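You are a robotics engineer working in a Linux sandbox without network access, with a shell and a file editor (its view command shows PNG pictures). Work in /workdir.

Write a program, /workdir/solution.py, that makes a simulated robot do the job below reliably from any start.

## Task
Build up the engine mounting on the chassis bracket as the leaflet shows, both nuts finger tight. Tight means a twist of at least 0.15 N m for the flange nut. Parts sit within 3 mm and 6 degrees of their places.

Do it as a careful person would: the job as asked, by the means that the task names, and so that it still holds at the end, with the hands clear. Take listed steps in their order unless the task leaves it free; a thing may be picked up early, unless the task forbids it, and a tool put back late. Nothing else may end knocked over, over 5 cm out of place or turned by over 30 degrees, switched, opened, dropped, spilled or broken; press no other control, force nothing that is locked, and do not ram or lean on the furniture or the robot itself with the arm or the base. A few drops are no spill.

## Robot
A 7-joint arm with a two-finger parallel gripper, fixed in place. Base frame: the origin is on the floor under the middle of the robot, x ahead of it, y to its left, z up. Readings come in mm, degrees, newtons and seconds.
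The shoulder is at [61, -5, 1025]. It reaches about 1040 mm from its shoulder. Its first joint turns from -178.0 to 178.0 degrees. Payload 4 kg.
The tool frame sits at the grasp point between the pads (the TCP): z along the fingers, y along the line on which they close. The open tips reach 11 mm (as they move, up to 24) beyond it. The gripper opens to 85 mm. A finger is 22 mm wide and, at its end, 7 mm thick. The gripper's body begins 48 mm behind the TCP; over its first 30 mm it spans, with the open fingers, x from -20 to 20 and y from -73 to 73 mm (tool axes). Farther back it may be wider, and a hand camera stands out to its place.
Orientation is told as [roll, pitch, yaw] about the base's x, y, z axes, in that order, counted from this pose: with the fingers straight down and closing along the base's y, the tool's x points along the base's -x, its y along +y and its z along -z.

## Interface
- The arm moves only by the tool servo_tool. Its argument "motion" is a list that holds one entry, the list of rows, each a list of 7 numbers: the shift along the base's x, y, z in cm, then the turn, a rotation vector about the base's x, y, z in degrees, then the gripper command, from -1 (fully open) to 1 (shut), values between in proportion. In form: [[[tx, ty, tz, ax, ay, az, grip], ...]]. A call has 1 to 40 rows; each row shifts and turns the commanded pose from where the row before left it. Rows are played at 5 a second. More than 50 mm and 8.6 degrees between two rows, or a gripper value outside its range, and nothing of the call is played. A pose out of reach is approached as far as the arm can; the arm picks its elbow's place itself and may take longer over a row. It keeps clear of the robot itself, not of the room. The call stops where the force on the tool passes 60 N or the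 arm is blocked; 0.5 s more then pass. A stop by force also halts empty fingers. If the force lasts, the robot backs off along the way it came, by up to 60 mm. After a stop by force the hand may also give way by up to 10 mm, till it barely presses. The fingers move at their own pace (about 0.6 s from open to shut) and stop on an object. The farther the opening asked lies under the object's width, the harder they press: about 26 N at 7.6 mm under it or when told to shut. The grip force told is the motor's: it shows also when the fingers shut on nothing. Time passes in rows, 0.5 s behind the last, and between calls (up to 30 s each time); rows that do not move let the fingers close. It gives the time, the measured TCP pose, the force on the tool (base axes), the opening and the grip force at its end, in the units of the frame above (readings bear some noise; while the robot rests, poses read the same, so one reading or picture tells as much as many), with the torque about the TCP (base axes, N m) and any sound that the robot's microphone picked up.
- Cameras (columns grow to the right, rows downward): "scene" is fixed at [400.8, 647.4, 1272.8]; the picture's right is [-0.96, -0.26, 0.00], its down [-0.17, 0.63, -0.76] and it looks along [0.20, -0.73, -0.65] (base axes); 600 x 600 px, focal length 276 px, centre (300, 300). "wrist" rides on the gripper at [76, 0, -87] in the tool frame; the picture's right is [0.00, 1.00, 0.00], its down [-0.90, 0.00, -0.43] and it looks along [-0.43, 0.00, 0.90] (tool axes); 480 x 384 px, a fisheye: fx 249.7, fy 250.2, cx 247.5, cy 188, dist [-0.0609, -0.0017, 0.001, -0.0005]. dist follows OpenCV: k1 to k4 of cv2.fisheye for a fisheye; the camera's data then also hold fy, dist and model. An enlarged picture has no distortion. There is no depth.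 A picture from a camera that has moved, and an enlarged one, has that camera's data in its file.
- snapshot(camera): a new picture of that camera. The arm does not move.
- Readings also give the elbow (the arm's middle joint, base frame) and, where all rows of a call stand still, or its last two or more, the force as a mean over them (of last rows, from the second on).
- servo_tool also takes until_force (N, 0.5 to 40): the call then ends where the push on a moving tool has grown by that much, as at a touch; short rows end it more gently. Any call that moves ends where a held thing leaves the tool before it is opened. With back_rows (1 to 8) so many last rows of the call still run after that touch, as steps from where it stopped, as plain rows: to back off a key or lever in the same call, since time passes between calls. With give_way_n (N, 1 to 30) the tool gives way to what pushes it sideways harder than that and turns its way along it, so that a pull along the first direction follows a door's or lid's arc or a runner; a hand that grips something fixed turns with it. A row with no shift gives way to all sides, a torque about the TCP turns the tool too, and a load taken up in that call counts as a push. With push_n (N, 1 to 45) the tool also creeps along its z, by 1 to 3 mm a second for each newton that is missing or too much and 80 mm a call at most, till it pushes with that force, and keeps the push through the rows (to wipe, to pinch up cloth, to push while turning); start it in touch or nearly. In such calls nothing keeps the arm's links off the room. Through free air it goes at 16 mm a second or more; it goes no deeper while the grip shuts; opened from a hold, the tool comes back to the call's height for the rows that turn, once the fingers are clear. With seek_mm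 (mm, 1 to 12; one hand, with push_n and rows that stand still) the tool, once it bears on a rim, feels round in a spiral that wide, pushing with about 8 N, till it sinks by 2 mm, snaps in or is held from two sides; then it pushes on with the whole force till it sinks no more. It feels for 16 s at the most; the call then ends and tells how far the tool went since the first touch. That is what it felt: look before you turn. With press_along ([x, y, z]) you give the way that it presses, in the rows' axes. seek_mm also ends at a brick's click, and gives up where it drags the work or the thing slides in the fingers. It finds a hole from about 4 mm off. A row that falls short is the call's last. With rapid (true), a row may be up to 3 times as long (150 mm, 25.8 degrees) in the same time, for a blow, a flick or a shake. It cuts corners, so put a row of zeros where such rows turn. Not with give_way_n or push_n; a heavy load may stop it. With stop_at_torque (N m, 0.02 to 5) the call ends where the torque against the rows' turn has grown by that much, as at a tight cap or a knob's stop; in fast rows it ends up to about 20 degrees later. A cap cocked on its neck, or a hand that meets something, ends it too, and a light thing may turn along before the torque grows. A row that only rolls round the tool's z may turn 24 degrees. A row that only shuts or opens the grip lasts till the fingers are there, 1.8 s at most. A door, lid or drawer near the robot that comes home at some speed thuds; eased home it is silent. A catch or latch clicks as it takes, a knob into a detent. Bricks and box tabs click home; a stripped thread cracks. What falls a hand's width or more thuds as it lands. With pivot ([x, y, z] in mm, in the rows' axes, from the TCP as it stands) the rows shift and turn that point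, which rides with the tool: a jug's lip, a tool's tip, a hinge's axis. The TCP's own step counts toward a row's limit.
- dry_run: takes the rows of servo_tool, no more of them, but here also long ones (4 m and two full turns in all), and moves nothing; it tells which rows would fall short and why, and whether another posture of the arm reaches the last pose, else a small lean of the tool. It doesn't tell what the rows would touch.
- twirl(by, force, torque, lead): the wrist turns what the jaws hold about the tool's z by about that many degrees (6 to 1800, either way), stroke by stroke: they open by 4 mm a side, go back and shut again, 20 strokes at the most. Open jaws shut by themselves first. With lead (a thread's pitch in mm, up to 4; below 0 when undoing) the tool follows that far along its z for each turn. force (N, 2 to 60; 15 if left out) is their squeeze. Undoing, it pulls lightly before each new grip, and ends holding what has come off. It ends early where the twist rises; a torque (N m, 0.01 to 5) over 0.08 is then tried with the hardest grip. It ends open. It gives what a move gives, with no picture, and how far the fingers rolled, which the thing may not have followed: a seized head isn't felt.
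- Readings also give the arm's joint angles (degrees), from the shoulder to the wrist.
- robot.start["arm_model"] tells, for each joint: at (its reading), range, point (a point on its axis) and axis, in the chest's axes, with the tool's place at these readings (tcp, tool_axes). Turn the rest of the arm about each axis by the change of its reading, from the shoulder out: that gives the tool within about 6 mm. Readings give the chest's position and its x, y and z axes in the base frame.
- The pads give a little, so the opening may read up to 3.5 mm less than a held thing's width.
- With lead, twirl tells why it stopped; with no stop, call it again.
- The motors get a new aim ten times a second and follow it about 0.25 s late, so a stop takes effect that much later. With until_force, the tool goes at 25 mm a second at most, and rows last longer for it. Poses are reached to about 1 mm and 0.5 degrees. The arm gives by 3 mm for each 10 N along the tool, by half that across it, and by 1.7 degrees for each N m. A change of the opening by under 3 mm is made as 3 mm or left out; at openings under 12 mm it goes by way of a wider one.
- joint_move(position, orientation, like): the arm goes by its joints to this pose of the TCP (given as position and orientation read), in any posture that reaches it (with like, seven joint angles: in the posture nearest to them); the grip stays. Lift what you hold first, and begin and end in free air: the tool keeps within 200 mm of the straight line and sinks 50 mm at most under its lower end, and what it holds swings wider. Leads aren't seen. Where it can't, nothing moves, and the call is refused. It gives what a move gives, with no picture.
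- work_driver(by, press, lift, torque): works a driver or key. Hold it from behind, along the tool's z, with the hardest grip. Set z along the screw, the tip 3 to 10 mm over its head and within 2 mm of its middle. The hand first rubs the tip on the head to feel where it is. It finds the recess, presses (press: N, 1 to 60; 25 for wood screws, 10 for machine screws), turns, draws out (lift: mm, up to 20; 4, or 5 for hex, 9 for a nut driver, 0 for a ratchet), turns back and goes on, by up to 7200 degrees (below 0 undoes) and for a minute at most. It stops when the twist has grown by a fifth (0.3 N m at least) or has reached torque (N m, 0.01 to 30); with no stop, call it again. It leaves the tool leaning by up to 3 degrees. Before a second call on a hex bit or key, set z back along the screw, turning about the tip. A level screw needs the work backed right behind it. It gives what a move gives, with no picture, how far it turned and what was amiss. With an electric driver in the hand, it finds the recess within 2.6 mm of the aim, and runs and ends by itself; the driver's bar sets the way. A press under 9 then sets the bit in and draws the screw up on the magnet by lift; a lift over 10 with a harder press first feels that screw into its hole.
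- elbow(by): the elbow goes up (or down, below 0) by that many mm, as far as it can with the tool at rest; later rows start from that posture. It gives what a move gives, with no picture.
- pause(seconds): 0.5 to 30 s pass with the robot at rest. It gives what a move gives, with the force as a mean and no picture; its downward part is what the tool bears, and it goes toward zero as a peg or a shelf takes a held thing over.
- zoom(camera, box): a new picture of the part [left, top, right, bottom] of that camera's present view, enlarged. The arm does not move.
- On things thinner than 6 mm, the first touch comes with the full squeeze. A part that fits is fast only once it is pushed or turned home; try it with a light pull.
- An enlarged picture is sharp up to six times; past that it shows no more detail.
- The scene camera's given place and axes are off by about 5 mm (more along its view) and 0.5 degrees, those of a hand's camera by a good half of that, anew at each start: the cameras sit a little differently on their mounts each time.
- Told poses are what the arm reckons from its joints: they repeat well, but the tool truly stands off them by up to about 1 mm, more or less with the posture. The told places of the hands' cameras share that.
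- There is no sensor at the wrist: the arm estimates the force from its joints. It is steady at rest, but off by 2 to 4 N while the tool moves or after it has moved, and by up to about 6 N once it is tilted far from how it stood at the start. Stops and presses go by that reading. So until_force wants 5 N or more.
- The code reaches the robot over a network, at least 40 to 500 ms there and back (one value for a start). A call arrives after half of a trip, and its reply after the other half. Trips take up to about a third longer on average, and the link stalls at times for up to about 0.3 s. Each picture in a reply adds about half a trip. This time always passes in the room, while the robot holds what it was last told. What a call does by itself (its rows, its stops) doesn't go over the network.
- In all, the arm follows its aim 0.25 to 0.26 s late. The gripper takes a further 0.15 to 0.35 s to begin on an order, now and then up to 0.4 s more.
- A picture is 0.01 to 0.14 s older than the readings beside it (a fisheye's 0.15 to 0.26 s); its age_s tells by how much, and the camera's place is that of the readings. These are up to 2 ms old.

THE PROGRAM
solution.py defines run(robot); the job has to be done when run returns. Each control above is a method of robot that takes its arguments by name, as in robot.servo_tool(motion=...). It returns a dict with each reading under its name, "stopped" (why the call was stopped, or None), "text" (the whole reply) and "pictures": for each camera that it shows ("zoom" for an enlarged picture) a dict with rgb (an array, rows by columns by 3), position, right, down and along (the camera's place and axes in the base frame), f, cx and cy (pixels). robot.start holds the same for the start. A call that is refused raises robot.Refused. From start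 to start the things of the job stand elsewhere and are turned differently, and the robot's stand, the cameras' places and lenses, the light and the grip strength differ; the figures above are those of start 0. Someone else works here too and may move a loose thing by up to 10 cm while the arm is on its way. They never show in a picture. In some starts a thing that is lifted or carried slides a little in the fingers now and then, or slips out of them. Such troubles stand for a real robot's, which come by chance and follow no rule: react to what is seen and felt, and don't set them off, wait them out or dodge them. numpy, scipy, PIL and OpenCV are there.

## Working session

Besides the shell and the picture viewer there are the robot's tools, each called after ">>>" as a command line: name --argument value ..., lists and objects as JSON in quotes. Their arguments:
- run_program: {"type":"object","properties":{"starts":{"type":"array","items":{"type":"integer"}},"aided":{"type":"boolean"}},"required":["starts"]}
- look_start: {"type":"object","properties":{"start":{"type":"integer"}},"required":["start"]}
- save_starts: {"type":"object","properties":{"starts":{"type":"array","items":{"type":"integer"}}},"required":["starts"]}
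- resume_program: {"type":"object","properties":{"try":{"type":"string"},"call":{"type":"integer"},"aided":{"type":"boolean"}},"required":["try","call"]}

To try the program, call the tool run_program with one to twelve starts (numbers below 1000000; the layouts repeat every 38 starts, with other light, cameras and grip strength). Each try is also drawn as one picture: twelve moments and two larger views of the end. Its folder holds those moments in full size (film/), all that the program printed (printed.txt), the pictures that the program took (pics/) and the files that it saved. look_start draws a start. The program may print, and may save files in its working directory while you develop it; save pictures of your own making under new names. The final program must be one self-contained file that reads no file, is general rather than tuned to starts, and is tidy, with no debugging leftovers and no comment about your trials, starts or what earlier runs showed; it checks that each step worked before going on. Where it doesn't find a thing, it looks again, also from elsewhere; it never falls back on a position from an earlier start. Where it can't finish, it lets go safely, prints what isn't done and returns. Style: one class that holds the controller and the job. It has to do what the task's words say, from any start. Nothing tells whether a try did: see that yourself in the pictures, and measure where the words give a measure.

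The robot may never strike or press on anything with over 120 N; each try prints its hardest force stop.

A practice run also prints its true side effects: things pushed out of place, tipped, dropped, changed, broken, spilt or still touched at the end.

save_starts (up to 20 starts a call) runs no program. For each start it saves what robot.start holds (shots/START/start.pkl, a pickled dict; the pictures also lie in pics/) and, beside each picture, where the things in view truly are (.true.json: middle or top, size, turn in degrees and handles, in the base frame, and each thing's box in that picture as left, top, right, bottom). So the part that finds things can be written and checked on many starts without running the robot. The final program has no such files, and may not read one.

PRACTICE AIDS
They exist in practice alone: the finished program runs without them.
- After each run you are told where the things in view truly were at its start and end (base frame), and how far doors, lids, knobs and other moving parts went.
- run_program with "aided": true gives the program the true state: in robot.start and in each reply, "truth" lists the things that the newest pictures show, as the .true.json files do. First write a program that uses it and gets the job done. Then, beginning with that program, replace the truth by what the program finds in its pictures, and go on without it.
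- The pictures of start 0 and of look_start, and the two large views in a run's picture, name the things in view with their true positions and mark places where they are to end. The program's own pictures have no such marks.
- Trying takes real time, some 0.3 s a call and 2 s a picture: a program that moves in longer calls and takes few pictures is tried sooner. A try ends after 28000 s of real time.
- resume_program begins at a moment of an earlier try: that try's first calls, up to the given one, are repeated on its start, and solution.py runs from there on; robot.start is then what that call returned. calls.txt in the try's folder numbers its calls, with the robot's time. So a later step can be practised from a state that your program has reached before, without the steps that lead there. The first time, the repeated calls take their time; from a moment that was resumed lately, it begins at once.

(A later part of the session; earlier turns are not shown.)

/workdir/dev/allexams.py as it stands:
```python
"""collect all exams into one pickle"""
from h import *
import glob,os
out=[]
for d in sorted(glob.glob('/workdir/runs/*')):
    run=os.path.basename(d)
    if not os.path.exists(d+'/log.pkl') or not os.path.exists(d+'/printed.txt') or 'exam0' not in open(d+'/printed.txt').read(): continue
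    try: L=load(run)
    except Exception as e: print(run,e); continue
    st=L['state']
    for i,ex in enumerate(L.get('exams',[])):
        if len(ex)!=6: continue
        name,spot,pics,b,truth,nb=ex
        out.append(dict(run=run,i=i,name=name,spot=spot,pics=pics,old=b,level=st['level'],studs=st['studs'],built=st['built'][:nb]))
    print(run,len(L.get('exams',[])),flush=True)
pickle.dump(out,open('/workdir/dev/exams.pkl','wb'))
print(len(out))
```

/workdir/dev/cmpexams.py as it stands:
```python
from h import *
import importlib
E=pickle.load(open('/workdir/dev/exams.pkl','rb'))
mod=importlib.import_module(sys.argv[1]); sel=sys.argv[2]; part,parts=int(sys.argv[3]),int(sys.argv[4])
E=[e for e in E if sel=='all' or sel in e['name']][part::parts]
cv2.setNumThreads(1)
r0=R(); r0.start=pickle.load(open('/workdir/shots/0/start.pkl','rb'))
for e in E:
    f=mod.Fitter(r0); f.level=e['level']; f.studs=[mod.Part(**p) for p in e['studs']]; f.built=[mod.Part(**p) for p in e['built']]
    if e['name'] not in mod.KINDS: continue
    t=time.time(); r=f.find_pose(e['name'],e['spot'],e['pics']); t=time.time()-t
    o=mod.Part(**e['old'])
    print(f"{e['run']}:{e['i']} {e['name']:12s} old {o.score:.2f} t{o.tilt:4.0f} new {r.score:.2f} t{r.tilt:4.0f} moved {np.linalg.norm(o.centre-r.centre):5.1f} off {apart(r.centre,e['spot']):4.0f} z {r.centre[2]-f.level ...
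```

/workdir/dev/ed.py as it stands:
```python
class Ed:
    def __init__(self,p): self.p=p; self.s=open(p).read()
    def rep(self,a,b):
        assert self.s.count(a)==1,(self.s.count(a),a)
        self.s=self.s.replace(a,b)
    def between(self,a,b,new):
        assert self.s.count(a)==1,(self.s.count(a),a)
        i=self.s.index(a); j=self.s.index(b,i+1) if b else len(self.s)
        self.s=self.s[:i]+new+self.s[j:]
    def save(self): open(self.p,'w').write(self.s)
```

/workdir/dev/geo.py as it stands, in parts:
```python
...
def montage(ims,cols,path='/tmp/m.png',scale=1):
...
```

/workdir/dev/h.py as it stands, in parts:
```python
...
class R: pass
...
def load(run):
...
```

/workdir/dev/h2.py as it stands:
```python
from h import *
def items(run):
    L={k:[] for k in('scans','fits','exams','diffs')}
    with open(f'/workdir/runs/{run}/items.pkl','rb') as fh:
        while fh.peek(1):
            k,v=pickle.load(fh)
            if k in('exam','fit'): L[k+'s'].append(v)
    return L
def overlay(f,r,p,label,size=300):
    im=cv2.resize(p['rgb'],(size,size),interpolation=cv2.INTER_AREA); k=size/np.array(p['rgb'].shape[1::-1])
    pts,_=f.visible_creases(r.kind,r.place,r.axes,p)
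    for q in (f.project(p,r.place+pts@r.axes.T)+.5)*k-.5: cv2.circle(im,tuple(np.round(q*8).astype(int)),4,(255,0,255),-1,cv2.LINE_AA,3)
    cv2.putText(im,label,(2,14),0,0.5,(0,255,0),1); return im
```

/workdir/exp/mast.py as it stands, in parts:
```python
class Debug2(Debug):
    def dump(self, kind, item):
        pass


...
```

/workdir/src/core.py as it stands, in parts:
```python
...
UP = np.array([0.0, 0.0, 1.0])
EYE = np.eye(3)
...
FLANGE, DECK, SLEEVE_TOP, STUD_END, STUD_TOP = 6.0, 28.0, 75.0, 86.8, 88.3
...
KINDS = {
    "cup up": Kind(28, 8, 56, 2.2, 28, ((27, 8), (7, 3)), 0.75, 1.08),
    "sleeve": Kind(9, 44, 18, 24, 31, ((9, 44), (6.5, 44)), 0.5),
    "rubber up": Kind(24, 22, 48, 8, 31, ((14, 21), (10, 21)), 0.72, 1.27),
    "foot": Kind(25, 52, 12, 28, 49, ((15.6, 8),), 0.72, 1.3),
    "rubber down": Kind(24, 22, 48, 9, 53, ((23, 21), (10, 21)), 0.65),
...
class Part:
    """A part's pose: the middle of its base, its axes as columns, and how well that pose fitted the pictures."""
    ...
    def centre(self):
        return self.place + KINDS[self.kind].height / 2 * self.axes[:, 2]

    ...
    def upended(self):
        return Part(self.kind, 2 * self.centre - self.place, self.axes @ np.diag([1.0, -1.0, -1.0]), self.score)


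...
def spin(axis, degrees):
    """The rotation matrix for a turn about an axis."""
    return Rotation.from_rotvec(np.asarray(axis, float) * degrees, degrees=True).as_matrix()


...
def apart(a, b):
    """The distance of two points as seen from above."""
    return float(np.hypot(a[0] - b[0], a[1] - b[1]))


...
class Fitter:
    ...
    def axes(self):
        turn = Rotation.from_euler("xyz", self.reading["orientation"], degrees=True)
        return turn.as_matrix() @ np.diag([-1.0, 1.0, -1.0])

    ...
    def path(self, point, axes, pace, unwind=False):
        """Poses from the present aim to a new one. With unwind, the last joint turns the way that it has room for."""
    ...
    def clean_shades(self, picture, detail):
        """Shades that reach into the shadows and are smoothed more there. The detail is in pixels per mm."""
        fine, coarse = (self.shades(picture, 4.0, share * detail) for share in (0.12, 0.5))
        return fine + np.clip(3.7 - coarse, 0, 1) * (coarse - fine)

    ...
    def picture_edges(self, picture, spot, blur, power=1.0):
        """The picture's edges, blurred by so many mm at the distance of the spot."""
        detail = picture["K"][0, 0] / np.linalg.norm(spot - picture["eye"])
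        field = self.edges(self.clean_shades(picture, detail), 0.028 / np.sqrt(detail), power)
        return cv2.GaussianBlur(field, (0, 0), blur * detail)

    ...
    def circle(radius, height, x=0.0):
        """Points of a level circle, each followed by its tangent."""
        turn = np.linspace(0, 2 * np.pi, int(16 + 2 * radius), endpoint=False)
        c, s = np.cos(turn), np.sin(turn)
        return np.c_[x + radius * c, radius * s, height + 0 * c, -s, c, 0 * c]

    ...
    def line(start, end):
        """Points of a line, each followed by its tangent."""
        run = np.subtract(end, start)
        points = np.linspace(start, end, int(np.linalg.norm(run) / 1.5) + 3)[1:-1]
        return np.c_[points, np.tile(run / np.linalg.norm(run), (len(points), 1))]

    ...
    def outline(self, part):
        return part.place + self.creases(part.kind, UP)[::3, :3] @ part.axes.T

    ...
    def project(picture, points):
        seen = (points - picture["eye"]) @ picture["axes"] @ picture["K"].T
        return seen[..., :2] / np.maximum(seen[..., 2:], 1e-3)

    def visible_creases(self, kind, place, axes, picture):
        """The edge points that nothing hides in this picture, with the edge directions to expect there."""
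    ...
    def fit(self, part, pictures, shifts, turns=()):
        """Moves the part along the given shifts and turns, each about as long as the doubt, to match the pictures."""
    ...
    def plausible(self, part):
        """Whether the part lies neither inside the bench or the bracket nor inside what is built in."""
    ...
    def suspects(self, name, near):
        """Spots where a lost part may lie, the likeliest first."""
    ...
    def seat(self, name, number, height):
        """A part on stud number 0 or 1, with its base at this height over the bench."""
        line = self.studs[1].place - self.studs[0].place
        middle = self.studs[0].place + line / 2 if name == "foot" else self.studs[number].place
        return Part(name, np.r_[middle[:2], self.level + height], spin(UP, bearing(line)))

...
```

```bash
cd /workdir/dev; python allexams.py >/tmp/all.txt; tail -1 /tmp/all.txt; python - <<'E'
from h2 import *
E=pickle.load(open('exams.pkl','rb'))
out=[]
for e in E:
    if e['name'] not in KINDS: continue
    o=Part(**e['old'])
    if any(x['run']==e['run'] and x['name']==e['name'] and np.linalg.norm(x['spot']-e['spot'])<4 for x in out): continue
    if e['run']=='046_start120' and e['i']>8 and e['i'] not in (13,16,18,20): continue
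    out.append(e)
pickle.dump(out,open('exams.pkl','wb')); print(len(out))
E
cat > multi.py <<'E'
from core import *
import core
class Fitter(core.Fitter):
    def slide(self, guess, shifts, pictures, fields):
        """The guess, moved by that one of the shifts with which it matches the pictures' edges best."""
        total, count = np.zeros(len(shifts)), 0
        for picture, field in zip(pictures, fields):
            points, normals = self.visible_creases(guess.kind, guess.place, guess.axes, picture)
            if len(points) > 10:
                sample = np.linspace(0, len(points) - 1, 60).astype(int)
                view = picture["axes"] @ picture["K"].T
                seen = np.float32(shifts @ view)[:, None] + np.float32((guess.place + points[sample] @ guess.axes.T - picture["eye"]) @ view)
                edges = cv2.remap(field, seen[..., :2] / seen[..., 2:], None, cv2.INTER_LINEAR)
                total += edges.reshape(len(shifts), -1) @ np.float32(normals[sample].ravel()) * len(points) / 60
                count += len(points)
        return Part(guess.kind, guess.place + shifts[np.argmax(total)], guess.axes, total.max() / max(count, 40))

    def rough_poses(self, name, spot, pictures):
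        fields = [self.picture_edges(picture, spot, BLUR) for picture in pictures]
        tilts = np.linspace(0, 90, 7) if name == "sleeve" else np.linspace(0, 180, 13)
        attitudes = [spin(UP, heading) @ spin(EYE[1], tilt) for tilt in tilts
                     for heading in np.linspace(0, 360, int(1 + 24 * np.sin(np.radians(tilt))), endpoint=False)]
        shifts = np.mgrid[-30:31:2.5, -30:31:2.5, -28:29:4.0].reshape(3, -1).T
        shifts = shifts[(np.hypot(*shifts.T[:2]) < 31) & (spot[2] + shifts[:, 2] > self.level)]
        return [self.slide(Part(name, spot - KINDS[name].height / 2 * axes[:, 2], axes), shifts, pictures, fields) for axes in attitudes]

    def find_pose(self, name, spot, pictures):
        if name == "foot": return Part(name, spot, EYE)
        def merit(part):
            return part.score + self.plausible(part)
        found = sorted(self.rough_poses(name, spot, pictures), key=lambda part: -part.score)[:40]
        found.sort(key=merit, reverse=True)
        ray = (pictures[0]["eye"] - spot) / np.linalg.norm(pictures[0]["eye"] - spot)
        for keep, doubt in ((10, 1.0), (3, 0.4)):
            found = [self.fit(part, pictures, doubt * np.array([EYE[0], EYE[1], 3 * ray]),
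                              6 * doubt * part.axes.T[:3 if name == "foot" else 2]) for part in found[:keep]]
            found.sort(key=merit, reverse=True)
        best = found[0]
        return best.upended() if name == "sleeve" and best.tilt > 90 else best
BLUR=1.0
E
(OMP_NUM_THREADS=1 python cmpexams.py multi all 0 2 > /tmp/a.txt 2>&1 &); OMP_NUM_THREADS=1 timeout 560 python cmpexams.py multi all 1 2 > /tmp/b.txt; cat /tmp/a.txt /tmp/b.txt | grep -v foot | sort
```

```text
159
102
021_start10:0 sleeve       old 0.22 t  87 new 0.25 t  68 moved  28.3 off   34 z   13 ok 8s
021_start10:1 sleeve       old 0.18 t  83 new 0.12 t  90 moved  57.5 off   28 z    4 ok 8s
021_start10:2 sleeve       old 0.27 t  90 new 0.20 t  89 moved  14.0 off   29 z    3 ok 8s
021_start10:3 sleeve       old 0.21 t  85 new 0.13 t  86 moved  36.2 off   20 z    5 ok 8s
021_start10:4 cup up       old 0.91 t   0 new 0.91 t   0 moved   0.0 off   19 z   32 ok 11s
022_start10:0 sleeve       old 0.71 t  89 new 0.71 t  89 moved   0.0 off    4 z    8 ok 8s
022_start10:1 sleeve       old 0.83 t   0 new 0.84 t   0 moved   0.0 off    2 z   22 ok 9s
022_start10:2 nut          old 0.66 t 104 new 0.67 t 104 moved   0.0 off   13 z   11 ok 11s
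022_start10:3 nut          old 0.77 t   1 new 0.79 t   1 moved   0.1 off    1 z    7 ok 12s
022_start10:4 rubber up    old 0.81 t 171 new 0.83 t 171 moved   0.0 off    0 z   12 ok 13s
022_start10:5 rubber up    old 0.85 t 180 new 0.88 t 180 moved   0.0 off    6 z   10 ok 13s
022_start10:6 rubber up    old 0.73 t  90 new 0.74 t  90 moved   0.0 off    3 z   23 ok 15s
022_start10:8 cup up       old 0.90 t  10 new 0.91 t  10 moved   0.0 off    3 z    9 ok 12s
023_start2:0 sleeve       old 0.83 t   0 new 0.83 t   0 moved   0.0 off    1 z   28 ok 9s
023_start2:1 cup down     old 0.91 t  40 new 0.92 t  40 moved   0.1 off    3 z   21 ok 14s
023_start2:10 sleeve       old 0.88 t   0 new 0.88 t   0 moved   0.0 off    4 z   50 ok 10s
023_start2:2 nut          old 0.64 t 102 new 0.44 t  92 moved  26.8 off   25 z   12 ok 12s
025_start10:0 rubber down  old 0.90 t 180 new 0.91 t 180 moved   0.0 off    1 z   11 ok 14s
025_start10:1 rubber down  old 0.71 t  90 new 0.75 t  90 moved   0.1 off    6 z   23 ok 15s
025_start10:3 rubber down  old 0.93 t 180 new 0.94 t 180 moved   0.0 off    2 z   11 ok 13s
025_start10:4 rubber down  old 0.71 t  90 new 0.71 t  90 moved   0.0 off    5 z   23 ok 15s
025_start10:5 rubber down  old 0.86 t   0 new 0.89 t   0 moved   0.0 off    6 z   11 ok 14s
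025_start10:6 cup down     old 0.95 t   1 new 0.95 t   0 moved   0.0 off    3 z    4 ok 13s
025_start10:7 cup down     old 0.91 t  39 new 0.92 t  39 moved   0.0 off    7 z   21 ok 16s
025_start10:8 nut          old 0.68 t  33 new 0.66 t 105 moved  48.8 off   28 z   50 ok 16s
025_start10:9 nut          old 0.74 t   0 new 0.69 t  91 moved  41.3 off   32 z   36 ok 16s
027_start10:0 nut          old 0.79 t   1 new 0.80 t   0 moved   0.0 off    0 z   64 ok 16s
029_start0:0 sleeve       old 0.83 t   0 new 0.84 t   0 moved   0.0 off    5 z   22 ok 8s
029_start0:1 sleeve       old 0.22 t  73 new 0.23 t  78 moved  51.2 off   15 z   -5 IMPL 9s
029_start0:2 sleeve       old 0.82 t   0 new 0.83 t   0 moved   0.0 off    8 z   22 ok 10s
029_start0:3 cup down     old 0.94 t   0 new 0.95 t   0 moved   0.0 off    0 z    4 ok 10s
029_start14:0 nut          old 0.63 t  94 new 0.63 t  94 moved   0.0 off   10 z   11 ok 11s
029_start14:1 nut          old 0.56 t 104 new 0.57 t 104 moved   0.0 off    3 z   10 ok 12s
029_start14:2 nut          old 0.73 t   1 new 0.75 t   0 moved   0.0 off   18 z    7 ok 12s
029_start9:0 rubber up    old 0.82 t   0 new 0.85 t   0 moved   0.0 off    6 z   11 ok 13s
030_start46:0 rubber up    old 0.88 t   0 new 0.89 t   0 moved   0.0 off    5 z   11 ok 13s
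030_start46:1 cup down     old 0.93 t   0 new 0.93 t   0 moved   0.0 off    2 z    4 ok 11s
032_start38:0 rubber down  old 0.63 t   1 new 0.73 t   1 moved   0.1 off    6 z   12 ok 14s
032_start47:0 cup up       old 0.90 t   0 new 0.91 t   0 moved   0.0 off    7 z    4 ok 12s
032_start47:1 cup up       old 0.92 t   0 new 0.92 t   0 moved   0.0 off    8 z    4 ok 12s
032_start54:0 rubber down  old 0.84 t   0 new 0.88 t   0 moved   0.0 off    6 z   11 ok 14s
032_start54:1 cup down     old 0.95 t   0 new 0.95 t   0 moved   0.0 off    2 z    5 ok 11s
032_start55:0 sleeve       old 0.70 t  90 new 0.26 t  86 moved  20.4 off   34 z   25 ok 9s
032_start55:1 sleeve       old 0.64 t  90 new 0.64 t  90 moved   0.0 off   13 z    9 ok 9s
032_start55:2 sleeve       old 0.74 t  89 new 0.74 t  89 moved   0.7 off    3 z   10 ok 2s
032_start55:4 rubber up    old 0.84 t   0 new 0.87 t   1 moved   0.0 off    8 z   11 ok 14s
032_start55:5 cup down     old 0.89 t   1 new 0.90 t   0 moved   0.0 off    3 z    4 ok 9s
032_start88:0 rubber down  old 0.45 t  62 new 0.38 t 118 moved  14.2 off   33 z   18 ok 3s
032_start88:1 rubber down  old 0.76 t  48 new 0.38 t  88 moved  37.4 off   31 z   58 ok 21s
032_start88:10 rubber down  old 0.62 t 115 new 0.46 t  87 moved  15.8 off   26 z   45 ok 23s
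032_start88:11 rubber down  old 0.58 t  87 new 0.58 t  74 moved  40.3 off   20 z    5 IMPL 22s
032_start88:12 rubber down  old 0.81 t  45 new 0.91 t 132 moved   3.9 off    9 z   37 IMPL 19s
032_start88:2 rubber down  old 0.49 t  82 new 0.53 t 128 moved  33.1 off   20 z   14 IMPL 16s
032_start88:4 rubber down  old 0.51 t  82 new 0.61 t  75 moved  44.9 off   30 z    5 IMPL 21s
032_start88:7 rubber down  old 0.52 t  81 new 0.89 t  46 moved  28.9 off    0 z   35 IMPL 16s
036_start76:0 rubber up    old 0.89 t  17 new 0.88 t  17 moved   0.0 off    2 z   80 ok 19s
036_start84:0 rubber down  old 0.88 t   0 new 0.88 t   0 moved   0.0 off    9 z   11 ok 14s
042_start86:0 rubber down  old 0.87 t   0 new 0.87 t   0 moved   0.0 off   11 z   12 ok 15s
042_start86:1 rubber down  old 0.84 t   1 new 0.84 t   1 moved   0.0 off    2 z   11 ok 14s
042_start90:0 rubber up    old 0.91 t   0 new 0.91 t   0 moved   0.0 off    1 z   11 ok 14s
042_start90:2 rubber up    old 0.91 t   0 new 0.91 t   0 moved   0.0 off    9 z   11 ok 16s
042_start90:3 cup down     old 0.95 t   0 new 0.95 t   0 moved   0.1 off    3 z    3 ok 3s
042_start91:0 cup up       old 0.91 t   0 new 0.91 t   0 moved   0.0 off    7 z    4 ok 11s
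042_start91:1 rubber up    old 0.78 t   0 new 0.78 t   0 moved   0.0 off   27 z   11 ok 14s
042_start91:2 rubber up    old 0.69 t   0 new 0.69 t   0 moved   0.0 off    0 z   11 ok 14s
042_start91:7 rubber down  old 0.84 t   0 new 0.83 t   0 moved   0.0 off   29 z   11 ok 13s
046_start116:0 sleeve       old 0.85 t   0 new 0.85 t   0 moved   0.0 off    2 z   22 ok 10s
046_start116:1 sleeve       old 0.76 t  90 new 0.76 t  89 moved   0.1 off    4 z    9 ok 9s
046_start116:2 sleeve       old 0.67 t  90 new 0.67 t  90 moved   0.0 off   12 z    9 ok 9s
046_start116:3 sleeve       old 0.85 t   0 new 0.85 t   0 moved   0.0 off    1 z   22 ok 11s
046_start116:4 nut          old 0.74 t   0 new 0.75 t   1 moved   0.0 off    5 z    7 ok 12s
046_start119:0 rubber down  old 0.81 t  16 new 0.81 t  16 moved   0.1 off    6 z   78 ok 21s
046_start120:0 cup down     old 0.51 t 144 new 0.45 t  99 moved  37.3 off   31 z   74 ok 18s
046_start120:1 cup down     old 0.25 t  88 new 0.26 t  75 moved  25.7 off   14 z   47 ok 19s
046_start120:13 cup down     old 0.50 t  89 new 0.55 t  92 moved  25.5 off   28 z   49 ok 22s
046_start120:16 cup down     old 0.81 t 120 new 0.65 t 113 moved  89.2 off   27 z   21 ok 4s
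046_start120:2 cup down     old 0.95 t   0 new 0.95 t   0 moved   0.0 off    4 z    4 ok 14s
046_start120:3 cup down     old 0.37 t  57 new 0.20 t 123 moved  27.3 off   36 z   27 ok 14s
046_start120:4 cup down     old 0.48 t  91 new 0.44 t  78 moved  33.3 off   30 z   53 ok 24s
046_start120:5 cup down     old 0.65 t 165 new 0.93 t   0 moved   6.5 off    2 z   74 IMPL 22s
046_start120:6 cup down     old 0.81 t 172 new 0.94 t   0 moved  13.7 off    2 z   73 IMPL 22s
046_start120:7 cup down     old 0.73 t 164 new 0.92 t  19 moved  18.5 off    1 z   41 IMPL 20s
```

```bash
cd /workdir/dev; python - <<'E'
s=open('multi.py').read()
s=s.replace("""                sample = np.linspace(0, len(points) - 1, 60).astype(int)
""","""                rarity = np.cumsum(1 / (np.maximum(normals @ normals.T, 0) ** 4).sum(1))
                sample = np.searchsorted(rarity, np.linspace(0.01, 0.99, 60) * rarity[-1])
""")
open('multi2.py','w').write(s)
open('multi3.py','w').write(s.replace('BLUR=1.0','BLUR=0.6'))
s=open('cmpexams.py').read()
s=s.replace("E=[e for e in E if sel=='all' or sel in e['name']][part::parts]","""HARD='023_start2:2 025_start10:8 025_start10:9 032_start55:0 032_start88:1 032_start88:10 032_start88:12 032_start88:7 046_start120:0 046_start120:13 046_start120:16 029_start14:1'.split()
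E=[e for e in E if sel=='all' or sel in e['name'] or sel=='hard' and f"{e['run']}:{e['i']}" in HARD][part::parts]""")
open('cmpexams.py','w').write(s)
E
(OMP_NUM_THREADS=1 python cmpexams.py multi2 hard 0 1 > /tmp/a.txt 2>&1 &); OMP_NUM_THREADS=1 timeout 560 python cmpexams.py multi3 hard 0 1 > /tmp/b.txt; sleep 5; cat /tmp/a.txt; echo; cat /tmp/b.txt; python - <<'E'
from h2 import *
E=pickle.load(open('exams.pkl','rb'))
r0=R(); r0.start=pickle.load(open('/workdir/shots/0/start.pkl','rb'))
for e in E:
    if e['run']=='032_start88' and e['i'] in (1,12):
        f=Fitter(r0); f.level=e['level']; f.studs=[Part(**p) for p in e['studs']]; f.built=[Part(**p) for p in e['built']]
        o=Part(**e['old']); b=f.seat('foot',0,0); q=(f.outline(o)-b.place)@b.axes
        print((o.centre-b.place)@b.axes,o.axes[:,2]@b.axes,f.plausible(o),q[(abs(q[:,0])<95)&(abs(q[:,1])<35)][:,2].min(),len(f.built))
        montage([overlay(f,o,p,'x') for p in e['pics']],4)
E
```

```text
023_start2:2 nut          old 0.64 t 102 new 0.35 t  68 moved  27.0 off   20 z   36 ok 27s
025_start10:8 nut          old 0.68 t  33 new 0.70 t  33 moved   0.1 off    1 z   91 ok 30s
025_start10:9 nut          old 0.74 t   0 new 0.76 t   1 moved   0.1 off    2 z   64 ok 22s
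029_start14:1 nut          old 0.56 t 104 new 0.28 t  26 moved   3.8 off    6 z   11 ok 18s
032_start55:0 sleeve       old 0.70 t  90 new 0.46 t  86 moved   5.4 off   39 z   12 ok 13s
032_start88:1 rubber down  old 0.76 t  48 new 0.22 t  40 moved  27.2 off   29 z   40 ok 27s
032_start88:7 rubber down  old 0.52 t  81 new 0.89 t  46 moved  28.9 off    0 z   35 IMPL 21s
032_start88:10 rubber down  old 0.62 t 115 new 0.79 t  68 moved  11.7 off    1 z   41 IMPL 29s
032_start88:12 rubber down  old 0.81 t  45 new 0.91 t 132 moved   3.9 off    9 z   37 IMPL 25s
046_start120:0 cup down     old 0.51 t 144 new 0.58 t 153 moved   2.3 off   30 z   60 IMPL 24s
046_start120:13 cup down     old 0.50 t  89 new 0.67 t 139 moved  44.1 off   32 z   42 IMPL 23s
046_start120:16 cup down     old 0.81 t 120 new 0.59 t  77 moved  83.1 off    4 z   29 ok 4s
046_start92:2 nut          old 0.77 t   1 new 0.76 t   1 moved   0.0 off    2 z    7 ok 22s
046_start93:1 rubber down  old 0.85 t   0 new 0.86 t   0 moved   0.0 off    4 z   11 ok 34s

023_start2:2 nut          old 0.64 t 102 new 0.31 t  30 moved   2.2 off    1 z   18 ok 29s
025_start10:8 nut          old 0.68 t  33 new 0.70 t  33 moved   0.1 off    1 z   91 ok 30s
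025_start10:9 nut          old 0.74 t   0 new 0.77 t   1 moved   0.0 off    2 z   64 ok 21s
029_start14:1 nut          old 0.56 t 104 new 0.28 t  26 moved   3.8 off    6 z   11 ok 17s
032_start55:0 sleeve       old 0.70 t  90 new 0.29 t  84 moved   6.7 off   36 z   13 ok 13s
032_start88:1 rubber down  old 0.76 t  48 new 0.29 t  69 moved  54.8 off   18 z   87 ok 28s
032_start88:7 rubber down  old 0.52 t  81 new 0.89 t  46 moved  28.9 off    0 z   35 IMPL 21s
032_start88:10 rubber down  old 0.62 t 115 new 0.61 t  55 moved  22.2 off   18 z   18 IMPL 31s
032_start88:12 rubber down  old 0.81 t  45 new 0.91 t 132 moved   3.9 off    9 z   37 IMPL 26s
046_start120:0 cup down     old 0.51 t 144 new 0.58 t 153 moved   2.3 off   30 z   60 IMPL 26s
046_start120:13 cup down     old 0.50 t  89 new 0.67 t 139 moved  44.1 off   32 z   42 IMPL 23s
046_start120:16 cup down     old 0.81 t 120 new 0.52 t 103 moved  72.2 off   10 z   21 ok 4s
[ 0.1   1.95 34.82] [ 0.18 -0.73  0.66] False 13.532989594365745 8
[ 5.83  1.21 35.14] [ 0.03 -0.7   0.71] False 14.555791600541738 8
```

View /tmp/m.png

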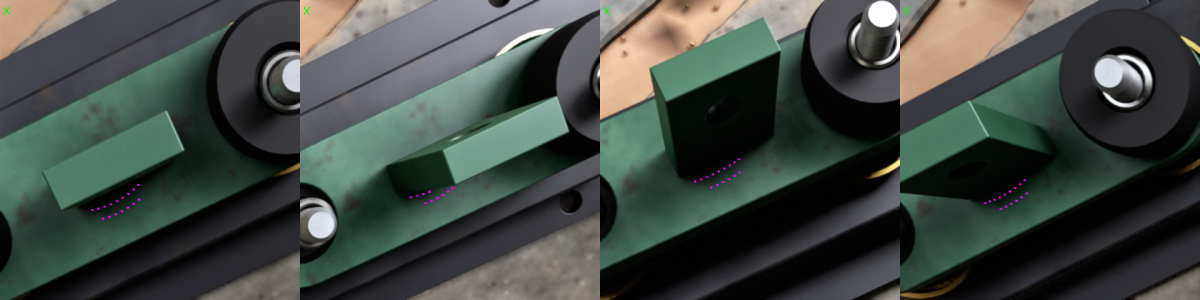

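```bash
cd /workdir/dev; cat > one3.py <<'E'
from h2 import *
import importlib
mod=importlib.import_module(sys.argv[1])
E=pickle.load(open('exams.pkl','rb'))
r0=R(); r0.start=pickle.load(open('/workdir/shots/0/start.pkl','rb'))
for e in E:
    key=f"{e['run']}:{e['i']}"
    if key not in ('046_start120:0','023_start2:2','029_start14:1','025_start10:9'): continue
    f=mod.Fitter(r0); f.level=e['level']; f.studs=[Part(**p) for p in e['studs']]; f.built=[Part(**p) for p in e['built']]
    o=Part(**e['old'])
    if key=='046_start120:0':
        a=spin(UP,-22.1)@spin(EYE[1],98); o=Part(e['name'],np.array([515.37,213.53,774.25])-4*a[:,2],a)
    found=sorted(f.rough_poses(e['name'],e['spot'],e['pics']),key=lambda p:-p.score)
    ang=lambda p:round(np.degrees(np.arccos(np.clip(p.axes[:,2]@o.axes[:,2],-1,1))))
    print(key,[(round(float(p.score),2),round(np.linalg.norm(p.centre-o.centre)),ang(p),int(f.plausible(p))) for p in found[:10]])
    print('   near',[(i,round(float(p.score),2),round(np.linalg.norm(p.centre-o.centre)),ang(p)) for i,p in enumerate(found) if ang(p)<18])
    fields=[f.picture_edges(p,e['spot'],mod.BLUR) for p in e['pics']]
    print('   at truth',f.slide(o,np.zeros((1,3)),e['pics'],fields).score)
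E
python one3.py multi; python one3.py multi2
```

```text
023_start2:2 [(0.48, 36, 14, 0), (0.43, 36, 14, 0), (0.39, 34, 168, 0), (0.39, 36, 161, 0), (0.38, 35, 3, 0), (0.36, 31, 177, 0), (0.35, 32, 153, 0), (0.35, 29, 149, 0), (0.35, 32, 27, 0), (0.32, 35, 15, 0)]
   near [(0, 0.48, 36, 14), (1, 0.43, 36, 14), (4, 0.38, 35, 3), (9, 0.32, 35, 15), (12, 0.29, 33, 14)]
   at truth 0.4202420259130137
025_start10:9 [(0.58, 39, 90, 1), (0.53, 39, 90, 1), (0.53, 39, 90, 1), (0.47, 29, 105, 1), (0.45, 40, 90, 1), (0.42, 39, 90, 1), (0.41, 33, 105, 1), (0.39, 3, 15, 0), (0.39, 32, 105, 0), (0.38, 38, 75, 1)]
   near [(7, 0.39, 3, 15), (14, 0.35, 2, 0), (19, 0.34, 2, 15), (26, 0.33, 3, 15), (27, 0.32, 3, 15), (32, 0.31, 2, 15), (38, 0.31, 2, 15), (40, 0.3, 6, 15)]
   at truth 0.43891552374300563
029_start14:1 [(0.27, 3, 7, 1), (0.25, 2, 14, 1), (0.23, 3, 8, 1), (0.23, 4, 18, 1), (0.22, 7, 104, 1), (0.22, 10, 163, 1), (0.22, 4, 173, 1), (0.22, 7, 93, 1), (0.22, 6, 30, 1), (0.22, 8, 32, 1)]
   near [(0, 0.27, 3, 7), (1, 0.25, 2, 14), (2, 0.23, 3, 8), (36, 0.18, 4, 17)]
   at truth 0.31478852438453686
046_start120:0 [(0.4, 34, 84, 0), (0.38, 33, 98, 0), (0.37, 34, 94, 0), (0.36, 35, 66, 1), (0.36, 37, 80, 1), (0.36, 36, 106, 0), (0.36, 34, 113, 0), (0.35, 34, 85, 0), (0.35, 36, 112, 0), (0.34, 36, 97, 0)]
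   near [(118, 0.21, 17, 10), (133, 0.19, 32, 10), (139, 0.18, 5, 11), (147, 0.17, 36, 10)]
   at truth 0.4250824144083324
023_start2:2 [(0.23, 3, 86, 1), (0.21, 5, 120, 1), (0.2, 6, 88, 1), (0.2, 6, 88, 1), (0.2, 27, 177, 1), (0.2, 3, 100, 1), (0.2, 2, 74, 1), (0.2, 6, 98, 1), (0.2, 13, 53, 1), (0.19, 5, 108, 1)]
   near [(31, 0.18, 1, 3), (61, 0.16, 29, 14), (81, 0.15, 31, 14), (122, 0.12, 10, 14), (167, 0.1, 5, 15)]
   at truth 0.21716358246563608
025_start10:9 [(0.39, 3, 15, 0), (0.36, 2, 0, 0), (0.35, 6, 165, 0), (0.35, 6, 150, 0), (0.34, 10, 150, 0), (0.34, 6, 165, 0), (0.34, 3, 15, 0), (0.34, 10, 150, 0), (0.34, 10, 165, 0), (0.34, 3, 15, 1)]
   near [(0, 0.39, 3, 15), (1, 0.36, 2, 0), (6, 0.34, 3, 15), (9, 0.34, 3, 15), (10, 0.33, 2, 15), (12, 0.32, 2, 15), (13, 0.32, 2, 15), (16, 0.31, 3, 15)]
   at truth 0.44919357056464343
029_start14:1 [(0.22, 4, 91, 1), (0.22, 7, 104, 1), (0.21, 8, 32, 1), (0.21, 7, 93, 1), (0.21, 3, 106, 1), (0.21, 7, 105, 1), (0.2, 7, 116, 1), (0.2, 7, 108, 1), (0.2, 8, 33, 1), (0.2, 7, 120, 0)]
   near [(20, 0.18, 11, 17), (87, 0.13, 2, 8), (100, 0.13, 6, 14), (125, 0.12, 7, 7)]
   at truth 0.1633415980667512
046_start120:0 [(0.38, 34, 84, 0), (0.38, 33, 98, 0), (0.36, 33, 94, 0), (0.36, 36, 106, 0), (0.36, 36, 112, 0), (0.35, 34, 113, 0), (0.35, 36, 97, 0), (0.35, 33, 110, 0), (0.34, 34, 85, 0), (0.34, 34, 125, 0)]
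   near [(127, 0.16, 35, 10), (144, 0.15, 2, 11), (158, 0.14, 4, 10), (164, 0.14, 33, 10)]
   at truth 0.34050054205676034
```

```bash
cd /workdir/dev; cat > masked.py <<'E'
from core import *
import core
class Fitter(core.Fitter):
    def picture_edges(self, picture, spot, blur, power=1.0):
        detail = picture["K"][0, 0] / np.linalg.norm(spot - picture["eye"])
        field = self.edges(self.clean_shades(picture, detail), 0.028 / np.sqrt(detail), power)
        return cv2.GaussianBlur(field * picture.get("unexplained", 1), (0, 0), blur * detail)

    def without_assembly(self, picture):
        bracket = self.seat("foot", 0, 0)
        frames = [self.line((x * 100, y * half, z), (y * 100, -x * half, z))[:, :3]
                  for half, z in ((40, DECK), (40, DECK - FLANGE), (40, FLANGE), (61, FLANGE), (61, 0)) for x, y in product((-1, 1), repeat=2)]
        points = [bracket.place + np.concatenate(frames) @ bracket.axes.T]
        for part in self.built + self.studs:
            points.append(part.place + self.visible_creases(part.kind, part.place, part.axes, picture)[0] @ part.axes.T)
        mask = np.ones(picture["rgb"].shape[:2] + (1,), np.float32)
        radius = 2.0 * picture["K"][0, 0] / np.linalg.norm(bracket.place - picture["eye"])
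        for pixel in np.clip(self.project(picture, np.concatenate(points)), -999, 999):
            cv2.circle(mask, pixel.astype(int), int(radius) + 1, 0, -1)
        return {**picture, "unexplained": mask}

    def find_pose(self, name, spot, pictures):
        def merit(part):
            return part.score + self.plausible(part)

        fits = []
        for lead in pictures[:0] + [self.without_assembly(picture) for picture in pictures[:3]]:
            found = sorted(self.rough_poses(name, spot, lead), key=lambda part: -part.score)
            ray = (lead["eye"] - spot) / np.linalg.norm(lead["eye"] - spot)
            for keep, doubt in ((10, 1.0), (3, 0.4)):
                found = [self.fit(part, pictures, doubt * np.array([EYE[0], EYE[1], 7 * ray]),
                                  8 * doubt * part.axes.T[:3 if name == "foot" else 2]) for part in found[:keep]]
                found.sort(key=merit, reverse=True)
            fits.append(found[0])
            print('   ',round(found[0].score,2),found[0].centre,round(found[0].tilt),self.plausible(found[0]))
        best = max(fits, key=merit)
        return best.upended() if name == "sleeve" and best.tilt > 90 else best
E
cat > one4.py <<'E'
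from h2 import *
import masked
E=pickle.load(open('exams.pkl','rb'))
r0=R(); r0.start=pickle.load(open('/workdir/shots/0/start.pkl','rb'))
ims=[]
for e in E:
    key=f"{e['run']}:{e['i']}"
    if key not in ('046_start120:0','023_start2:2','025_start10:9'): continue
    f=masked.Fitter(r0); f.level=e['level']; f.studs=[Part(**p) for p in e['studs']]; f.built=[Part(**p) for p in e['built']]
    for p in e['pics']:
        m=f.without_assembly(p)['unexplained']; im=(p['rgb']*m+(1-m)*(0.5*p['rgb']+np.array([120,0,0]))).astype(np.uint8)
        ims.append(cv2.resize(im,(300,300),interpolation=cv2.INTER_AREA))
    print(key); r=f.find_pose(e['name'],e['spot'],e['pics'])
montage(ims,4)
E
python one4.py
```

```text
023_start2:2
    0.65 [ 533.91 -209.36  736.45] 102 True
    0.48 [ 530.18 -212.51  732.03] 92 True
    0.32 [ 538.23 -210.96  729.48] 124 True
025_start10:9
    0.76 [558.67 243.29 783.73] 0 True
    0.76 [558.67 243.29 783.7 ] 0 True
    0.77 [558.68 243.31 783.72] 0 True
046_start120:0
    0.52 [535.29 172.53 782.67] 79 True
    0.57 [541.9  175.55 780.24] 86 True
    0.51 [530.93 168.76 774.55] 85 True
```

View /tmp/m.png

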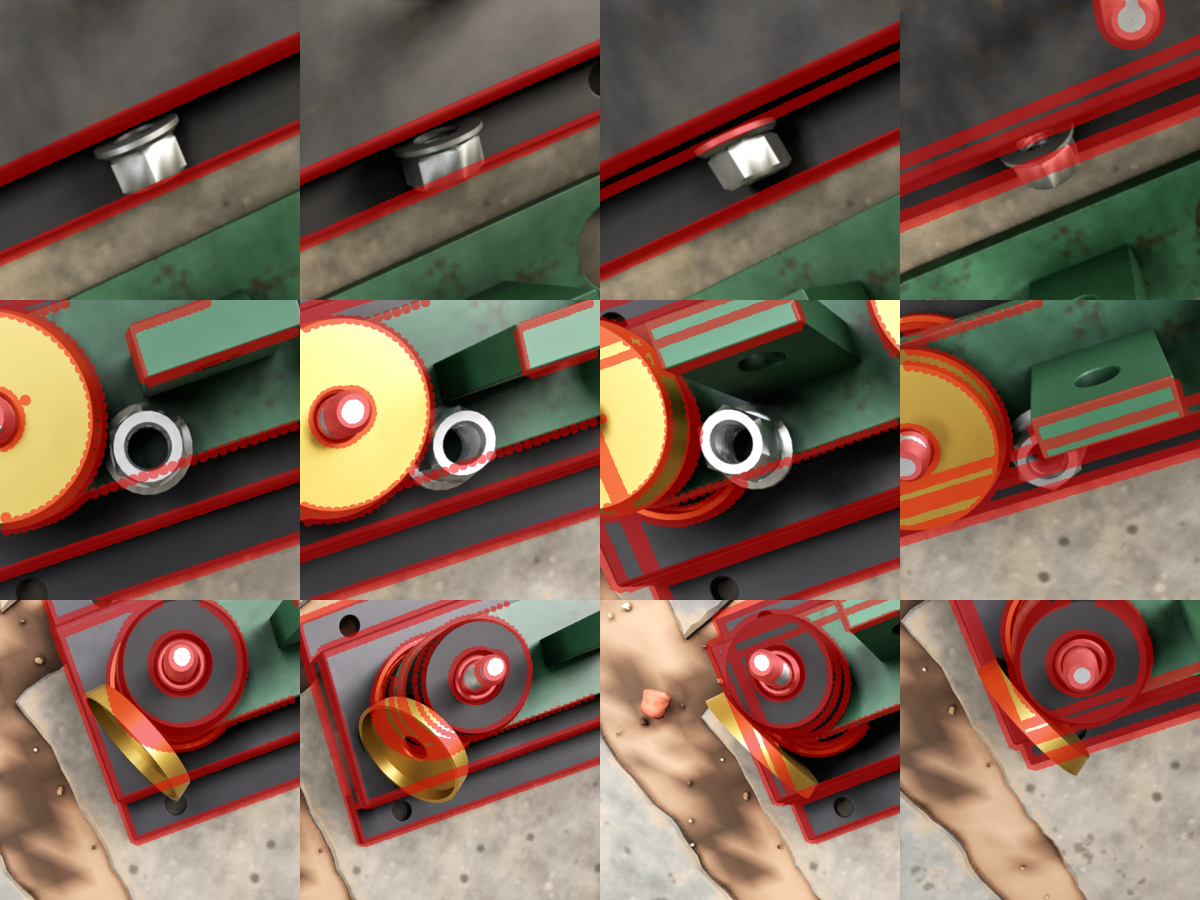

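```bash
cd /workdir/dev; cat > tight.py <<'E'
from core import *
import core,sys
class Fitter(core.Fitter):
    def find_pose(self, name, spot, pictures):
        def merit(part):
            return part.score + self.plausible(part)
        lead=pictures[0]
        ray = (lead["eye"] - spot) / np.linalg.norm(lead["eye"] - spot)
        tilts = np.linspace(0, 90, 5) if name == "sleeve" else np.linspace(0, 180, 9)
        attitudes = [spin(UP, heading) @ spin(EYE[1], tilt) for tilt in tilts
                     for heading in np.linspace(0, 360, int(1 + 16 * np.sin(np.radians(tilt))), endpoint=False)]
        found=[self.fit(Part(name, spot - KINDS[name].height / 2 * axes[:, 2], axes), pictures[:NP], [XY * EYE[0], XY * EYE[1], Z * ray], 7*axes.T[:2]) for axes in attitudes]
        found.sort(key=merit, reverse=True)
        print('    ',[(round(p.score,2),round(apart(p.centre,spot)),round(p.centre[2]-spot[2]),round(p.tilt)) for p in found[:8]])
        for keep, doubt in ((10, 1.0), (3, 0.4)):
            found = [self.fit(part, pictures, doubt * np.array([EYE[0], EYE[1], 7 * ray]),
                              8 * doubt * part.axes.T[:3 if name == "foot" else 2]) for part in found[:keep]]
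            found.sort(key=merit, reverse=True)
        best = found[0]
        return best.upended() if name == "sleeve" and best.tilt > 90 else best
NP,XY,Z=2,3,12
E
sed 's/^NP,XY,Z=.*/NP,XY,Z=4,3,12/' tight.py > tight4.py
sed -i "s/HARD='[^']*'/HARD='023_start2:2 025_start10:8 029_start14:1 046_start120:0 046_start120:13 023_start2:1'/" cmpexams.py
(OMP_NUM_THREADS=1 python cmpexams.py tight hard 0 1 > /tmp/a.txt 2>&1 &); OMP_NUM_THREADS=1 timeout 560 python cmpexams.py tight4 hard 0 1 > /tmp/b.txt; cat /tmp/a.txt; echo; cat /tmp/b.txt
```

```text
     [(0.95, 3, -3, 40), (0.95, 3, -3, 40), (0.95, 3, -3, 40), (0.95, 3, -3, 41), (0.95, 3, -3, 40), (0.95, 3, -3, 41), (0.95, 3, -3, 40), (0.95, 3, -3, 40)]
023_start2:1 cup down     old 0.91 t  40 new 0.92 t  40 moved   0.0 off    3 z   21 ok 30s
     [(0.71, 1, 0, 102), (0.7, 1, 0, 102), (0.69, 5, 7, 88), (0.67, 4, -8, 91), (0.67, 4, -9, 91), (0.64, 6, 3, 83), (0.62, 3, 5, 93), (0.61, 7, 4, 88)]
023_start2:2 nut          old 0.64 t 102 new 0.65 t 102 moved   0.1 off    1 z   17 ok 24s
     [(0.7, 2, 12, 32), (0.69, 2, 12, 33), (0.69, 2, 12, 32), (0.69, 2, 12, 32), (0.69, 2, 12, 32), (0.69, 2, 12, 33), (0.69, 2, 12, 32), (0.68, 2, 12, 32)]
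025_start10:8 nut          old 0.68 t  33 new 0.70 t  33 moved   0.1 off    1 z   91 ok 24s
     [(0.64, 3, -5, 102), (0.62, 3, -5, 102), (0.51, 4, -11, 92), (0.51, 8, -7, 89), (0.37, 8, -6, 126), (0.35, 8, -7, 126), (0.35, 5, -4, 88), (0.35, 5, -2, 14)]
029_start14:1 nut          old 0.56 t 104 new 0.58 t 102 moved   0.3 off    3 z    9 ok 25s
     [(0.87, 4, -21, 98), (0.87, 4, -21, 98), (0.86, 4, -21, 98), (0.86, 4, -21, 98), (0.86, 4, -21, 98), (0.86, 4, -21, 98), (0.86, 4, -21, 98), (0.86, 4, -21, 98)]
046_start120:0 cup down     old 0.51 t 144 new 0.81 t  98 moved  33.3 off    5 z   54 ok 29s
     [(0.76, 13, 4, 83), (0.71, 12, 20, 97), (0.56, 23, -16, 99), (0.55, 11, -8, 90), (0.5, 21, -20, 93), (0.33, 9, 6, 103), (0.31, 10, 22, 75), (0.26, 32, -23, 130)]
046_start120:13 cup down     old 0.50 t  89 new 0.44 t  83 moved  14.6 off   13 z   77 ok 30s

     [(0.92, 3, -3, 40), (0.92, 3, -3, 40), (0.92, 3, -3, 40), (0.92, 3, -3, 40), (0.92, 3, -3, 40), (0.92, 3, -3, 40), (0.91, 3, -3, 40), (0.91, 3, -3, 40)]
023_start2:1 cup down     old 0.91 t  40 new 0.92 t  40 moved   0.0 off    3 z   21 ok 49s
     [(0.65, 1, 0, 102), (0.65, 1, 0, 102), (0.47, 4, -4, 92), (0.47, 4, -4, 92), (0.45, 3, -2, 89), (0.45, 3, -2, 89), (0.43, 6, 1, 95), (0.42, 2, 2, 88)]
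023_start2:2 nut          old 0.64 t 102 new 0.65 t 102 moved   0.1 off    1 z   17 ok 42s
     [(0.7, 1, 12, 33), (0.69, 1, 12, 33), (0.69, 1, 12, 33), (0.68, 1, 12, 33), (0.68, 1, 12, 33), (0.68, 1, 12, 33), (0.68, 1, 12, 33), (0.68, 1, 12, 33)]
025_start10:8 nut          old 0.68 t  33 new 0.70 t  33 moved   0.1 off    1 z   91 ok 42s
     [(0.57, 3, -6, 104), (0.56, 3, -6, 104), (0.56, 3, -5, 103), (0.54, 3, -5, 101), (0.52, 3, -5, 101), (0.38, 2, -6, 97), (0.31, 5, -7, 84), (0.31, 5, -9, 84)]
029_start14:1 nut          old 0.56 t 104 new 0.58 t 103 moved   0.1 off    3 z    9 ok 42s
     [(0.81, 5, -21, 98), (0.81, 5, -21, 98), (0.81, 5, -21, 98), (0.81, 5, -21, 98), (0.54, 38, -14, 88), (0.53, 4, -23, 98), (0.38, 6, -21, 82), (0.38, 35, -23, 76)]
046_start120:0 cup down     old 0.51 t 144 new 0.81 t  98 moved  33.3 off    5 z   54 ok 52s
     [(0.49, 22, -16, 88), (0.36, 20, 34, 106), (0.34, 12, -12, 100), (0.3, 13, 1, 96), (0.26, 16, -9, 74), (0.21, 21, 31, 122), (0.17, 7, -24, 97), (0.16, 22, 32, 145)]
046_start120:13 cup down     old 0.50 t  89 new 0.49 t  88 moved  12.9 off   22 z   59 ok 48s
```

```bash
cd /workdir; python - <<'E'
import sys; sys.path.insert(0,'dev')
from ed import Ed
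e=Ed('src/core.py')
e.between('    def rough_poses(self, name, spot, picture):','    def suspects(','''    def rough_poses(self, name, spot, pictures, shifts):
        """Fits that start from all the ways in which the part may lie near the spot."""
        if name == "foot":
            field = self.picture_edges(pictures[0], spot, 1.3)
            return [self.slide(name, spot, spin(UP, heading) @ spin(EYE[1], pitch) @ spin(EYE[0], roll), heights,
                               pictures[0], field)
                    for pitch, roll, heights in FOOT_LIES for heading in range(0, 360 if pitch or roll else 180, 4)]
        attitudes = [spin(UP, heading) @ spin(EYE[1], tilt) for tilt in range(0, 91 if name == "sleeve" else 181, 30)
                     for heading in np.linspace(0, 360, int(1 + 13 * np.sin(np.radians(tilt))), endpoint=False)]
        return [self.fit(Part(name, spot - KINDS[name].height / 2 * axes[:, 2], axes), pictures, shifts, 8 * axes.T[:2])
                for axes in attitudes]

    def find_pose(self, name, spot, pictures):
        """The best fit of a part, whichever way up it lies: right at the spot, or else farther off."""
        def merit(part):
            return part.score + self.plausible(part)

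        ray, fits = (pictures[0]["eye"] - spot) / np.linalg.norm(pictures[0]["eye"] - spot), []
        for reach, views in ((3, pictures[:2]), (10, pictures[:2][::-1])):
            found = self.rough_poses(name, spot, views, [*reach * EYE[:2], 12 * ray])
            found.sort(key=lambda part: -part.score)
            for keep, doubt in ((10, 1.0), (3, 0.4)):
                found = [self.fit(part, pictures, doubt * np.array([EYE[0], EYE[1], 7 * ray]),
                                  8 * doubt * part.axes.T[:3 if name == "foot" else 2]) for part in found[:keep]]
                found.sort(key=merit, reverse=True)
            fits.append(found[0])
            if merit(found[0]) > 1.7:
                break
        best = max(fits, key=merit)
        return best.upended() if name == "sleeve" and best.tilt > 90 else best

''')
e.save()
E
awk 'length>120' src/core.py; cd dev; (OMP_NUM_THREADS=1 python cmpexams.py core all 0 2 > /tmp/a.txt 2>&1 &); OMP_NUM_THREADS=1 python cmpexams.py core all 1 2 > /tmp/b.txt; while pgrep -f cmpexams.py >/dev/null; do sleep 3; done
```

```text
Still running in the background as job /tmp/bash_jobs.1000/62cdd1046036 (pid 11336).
```

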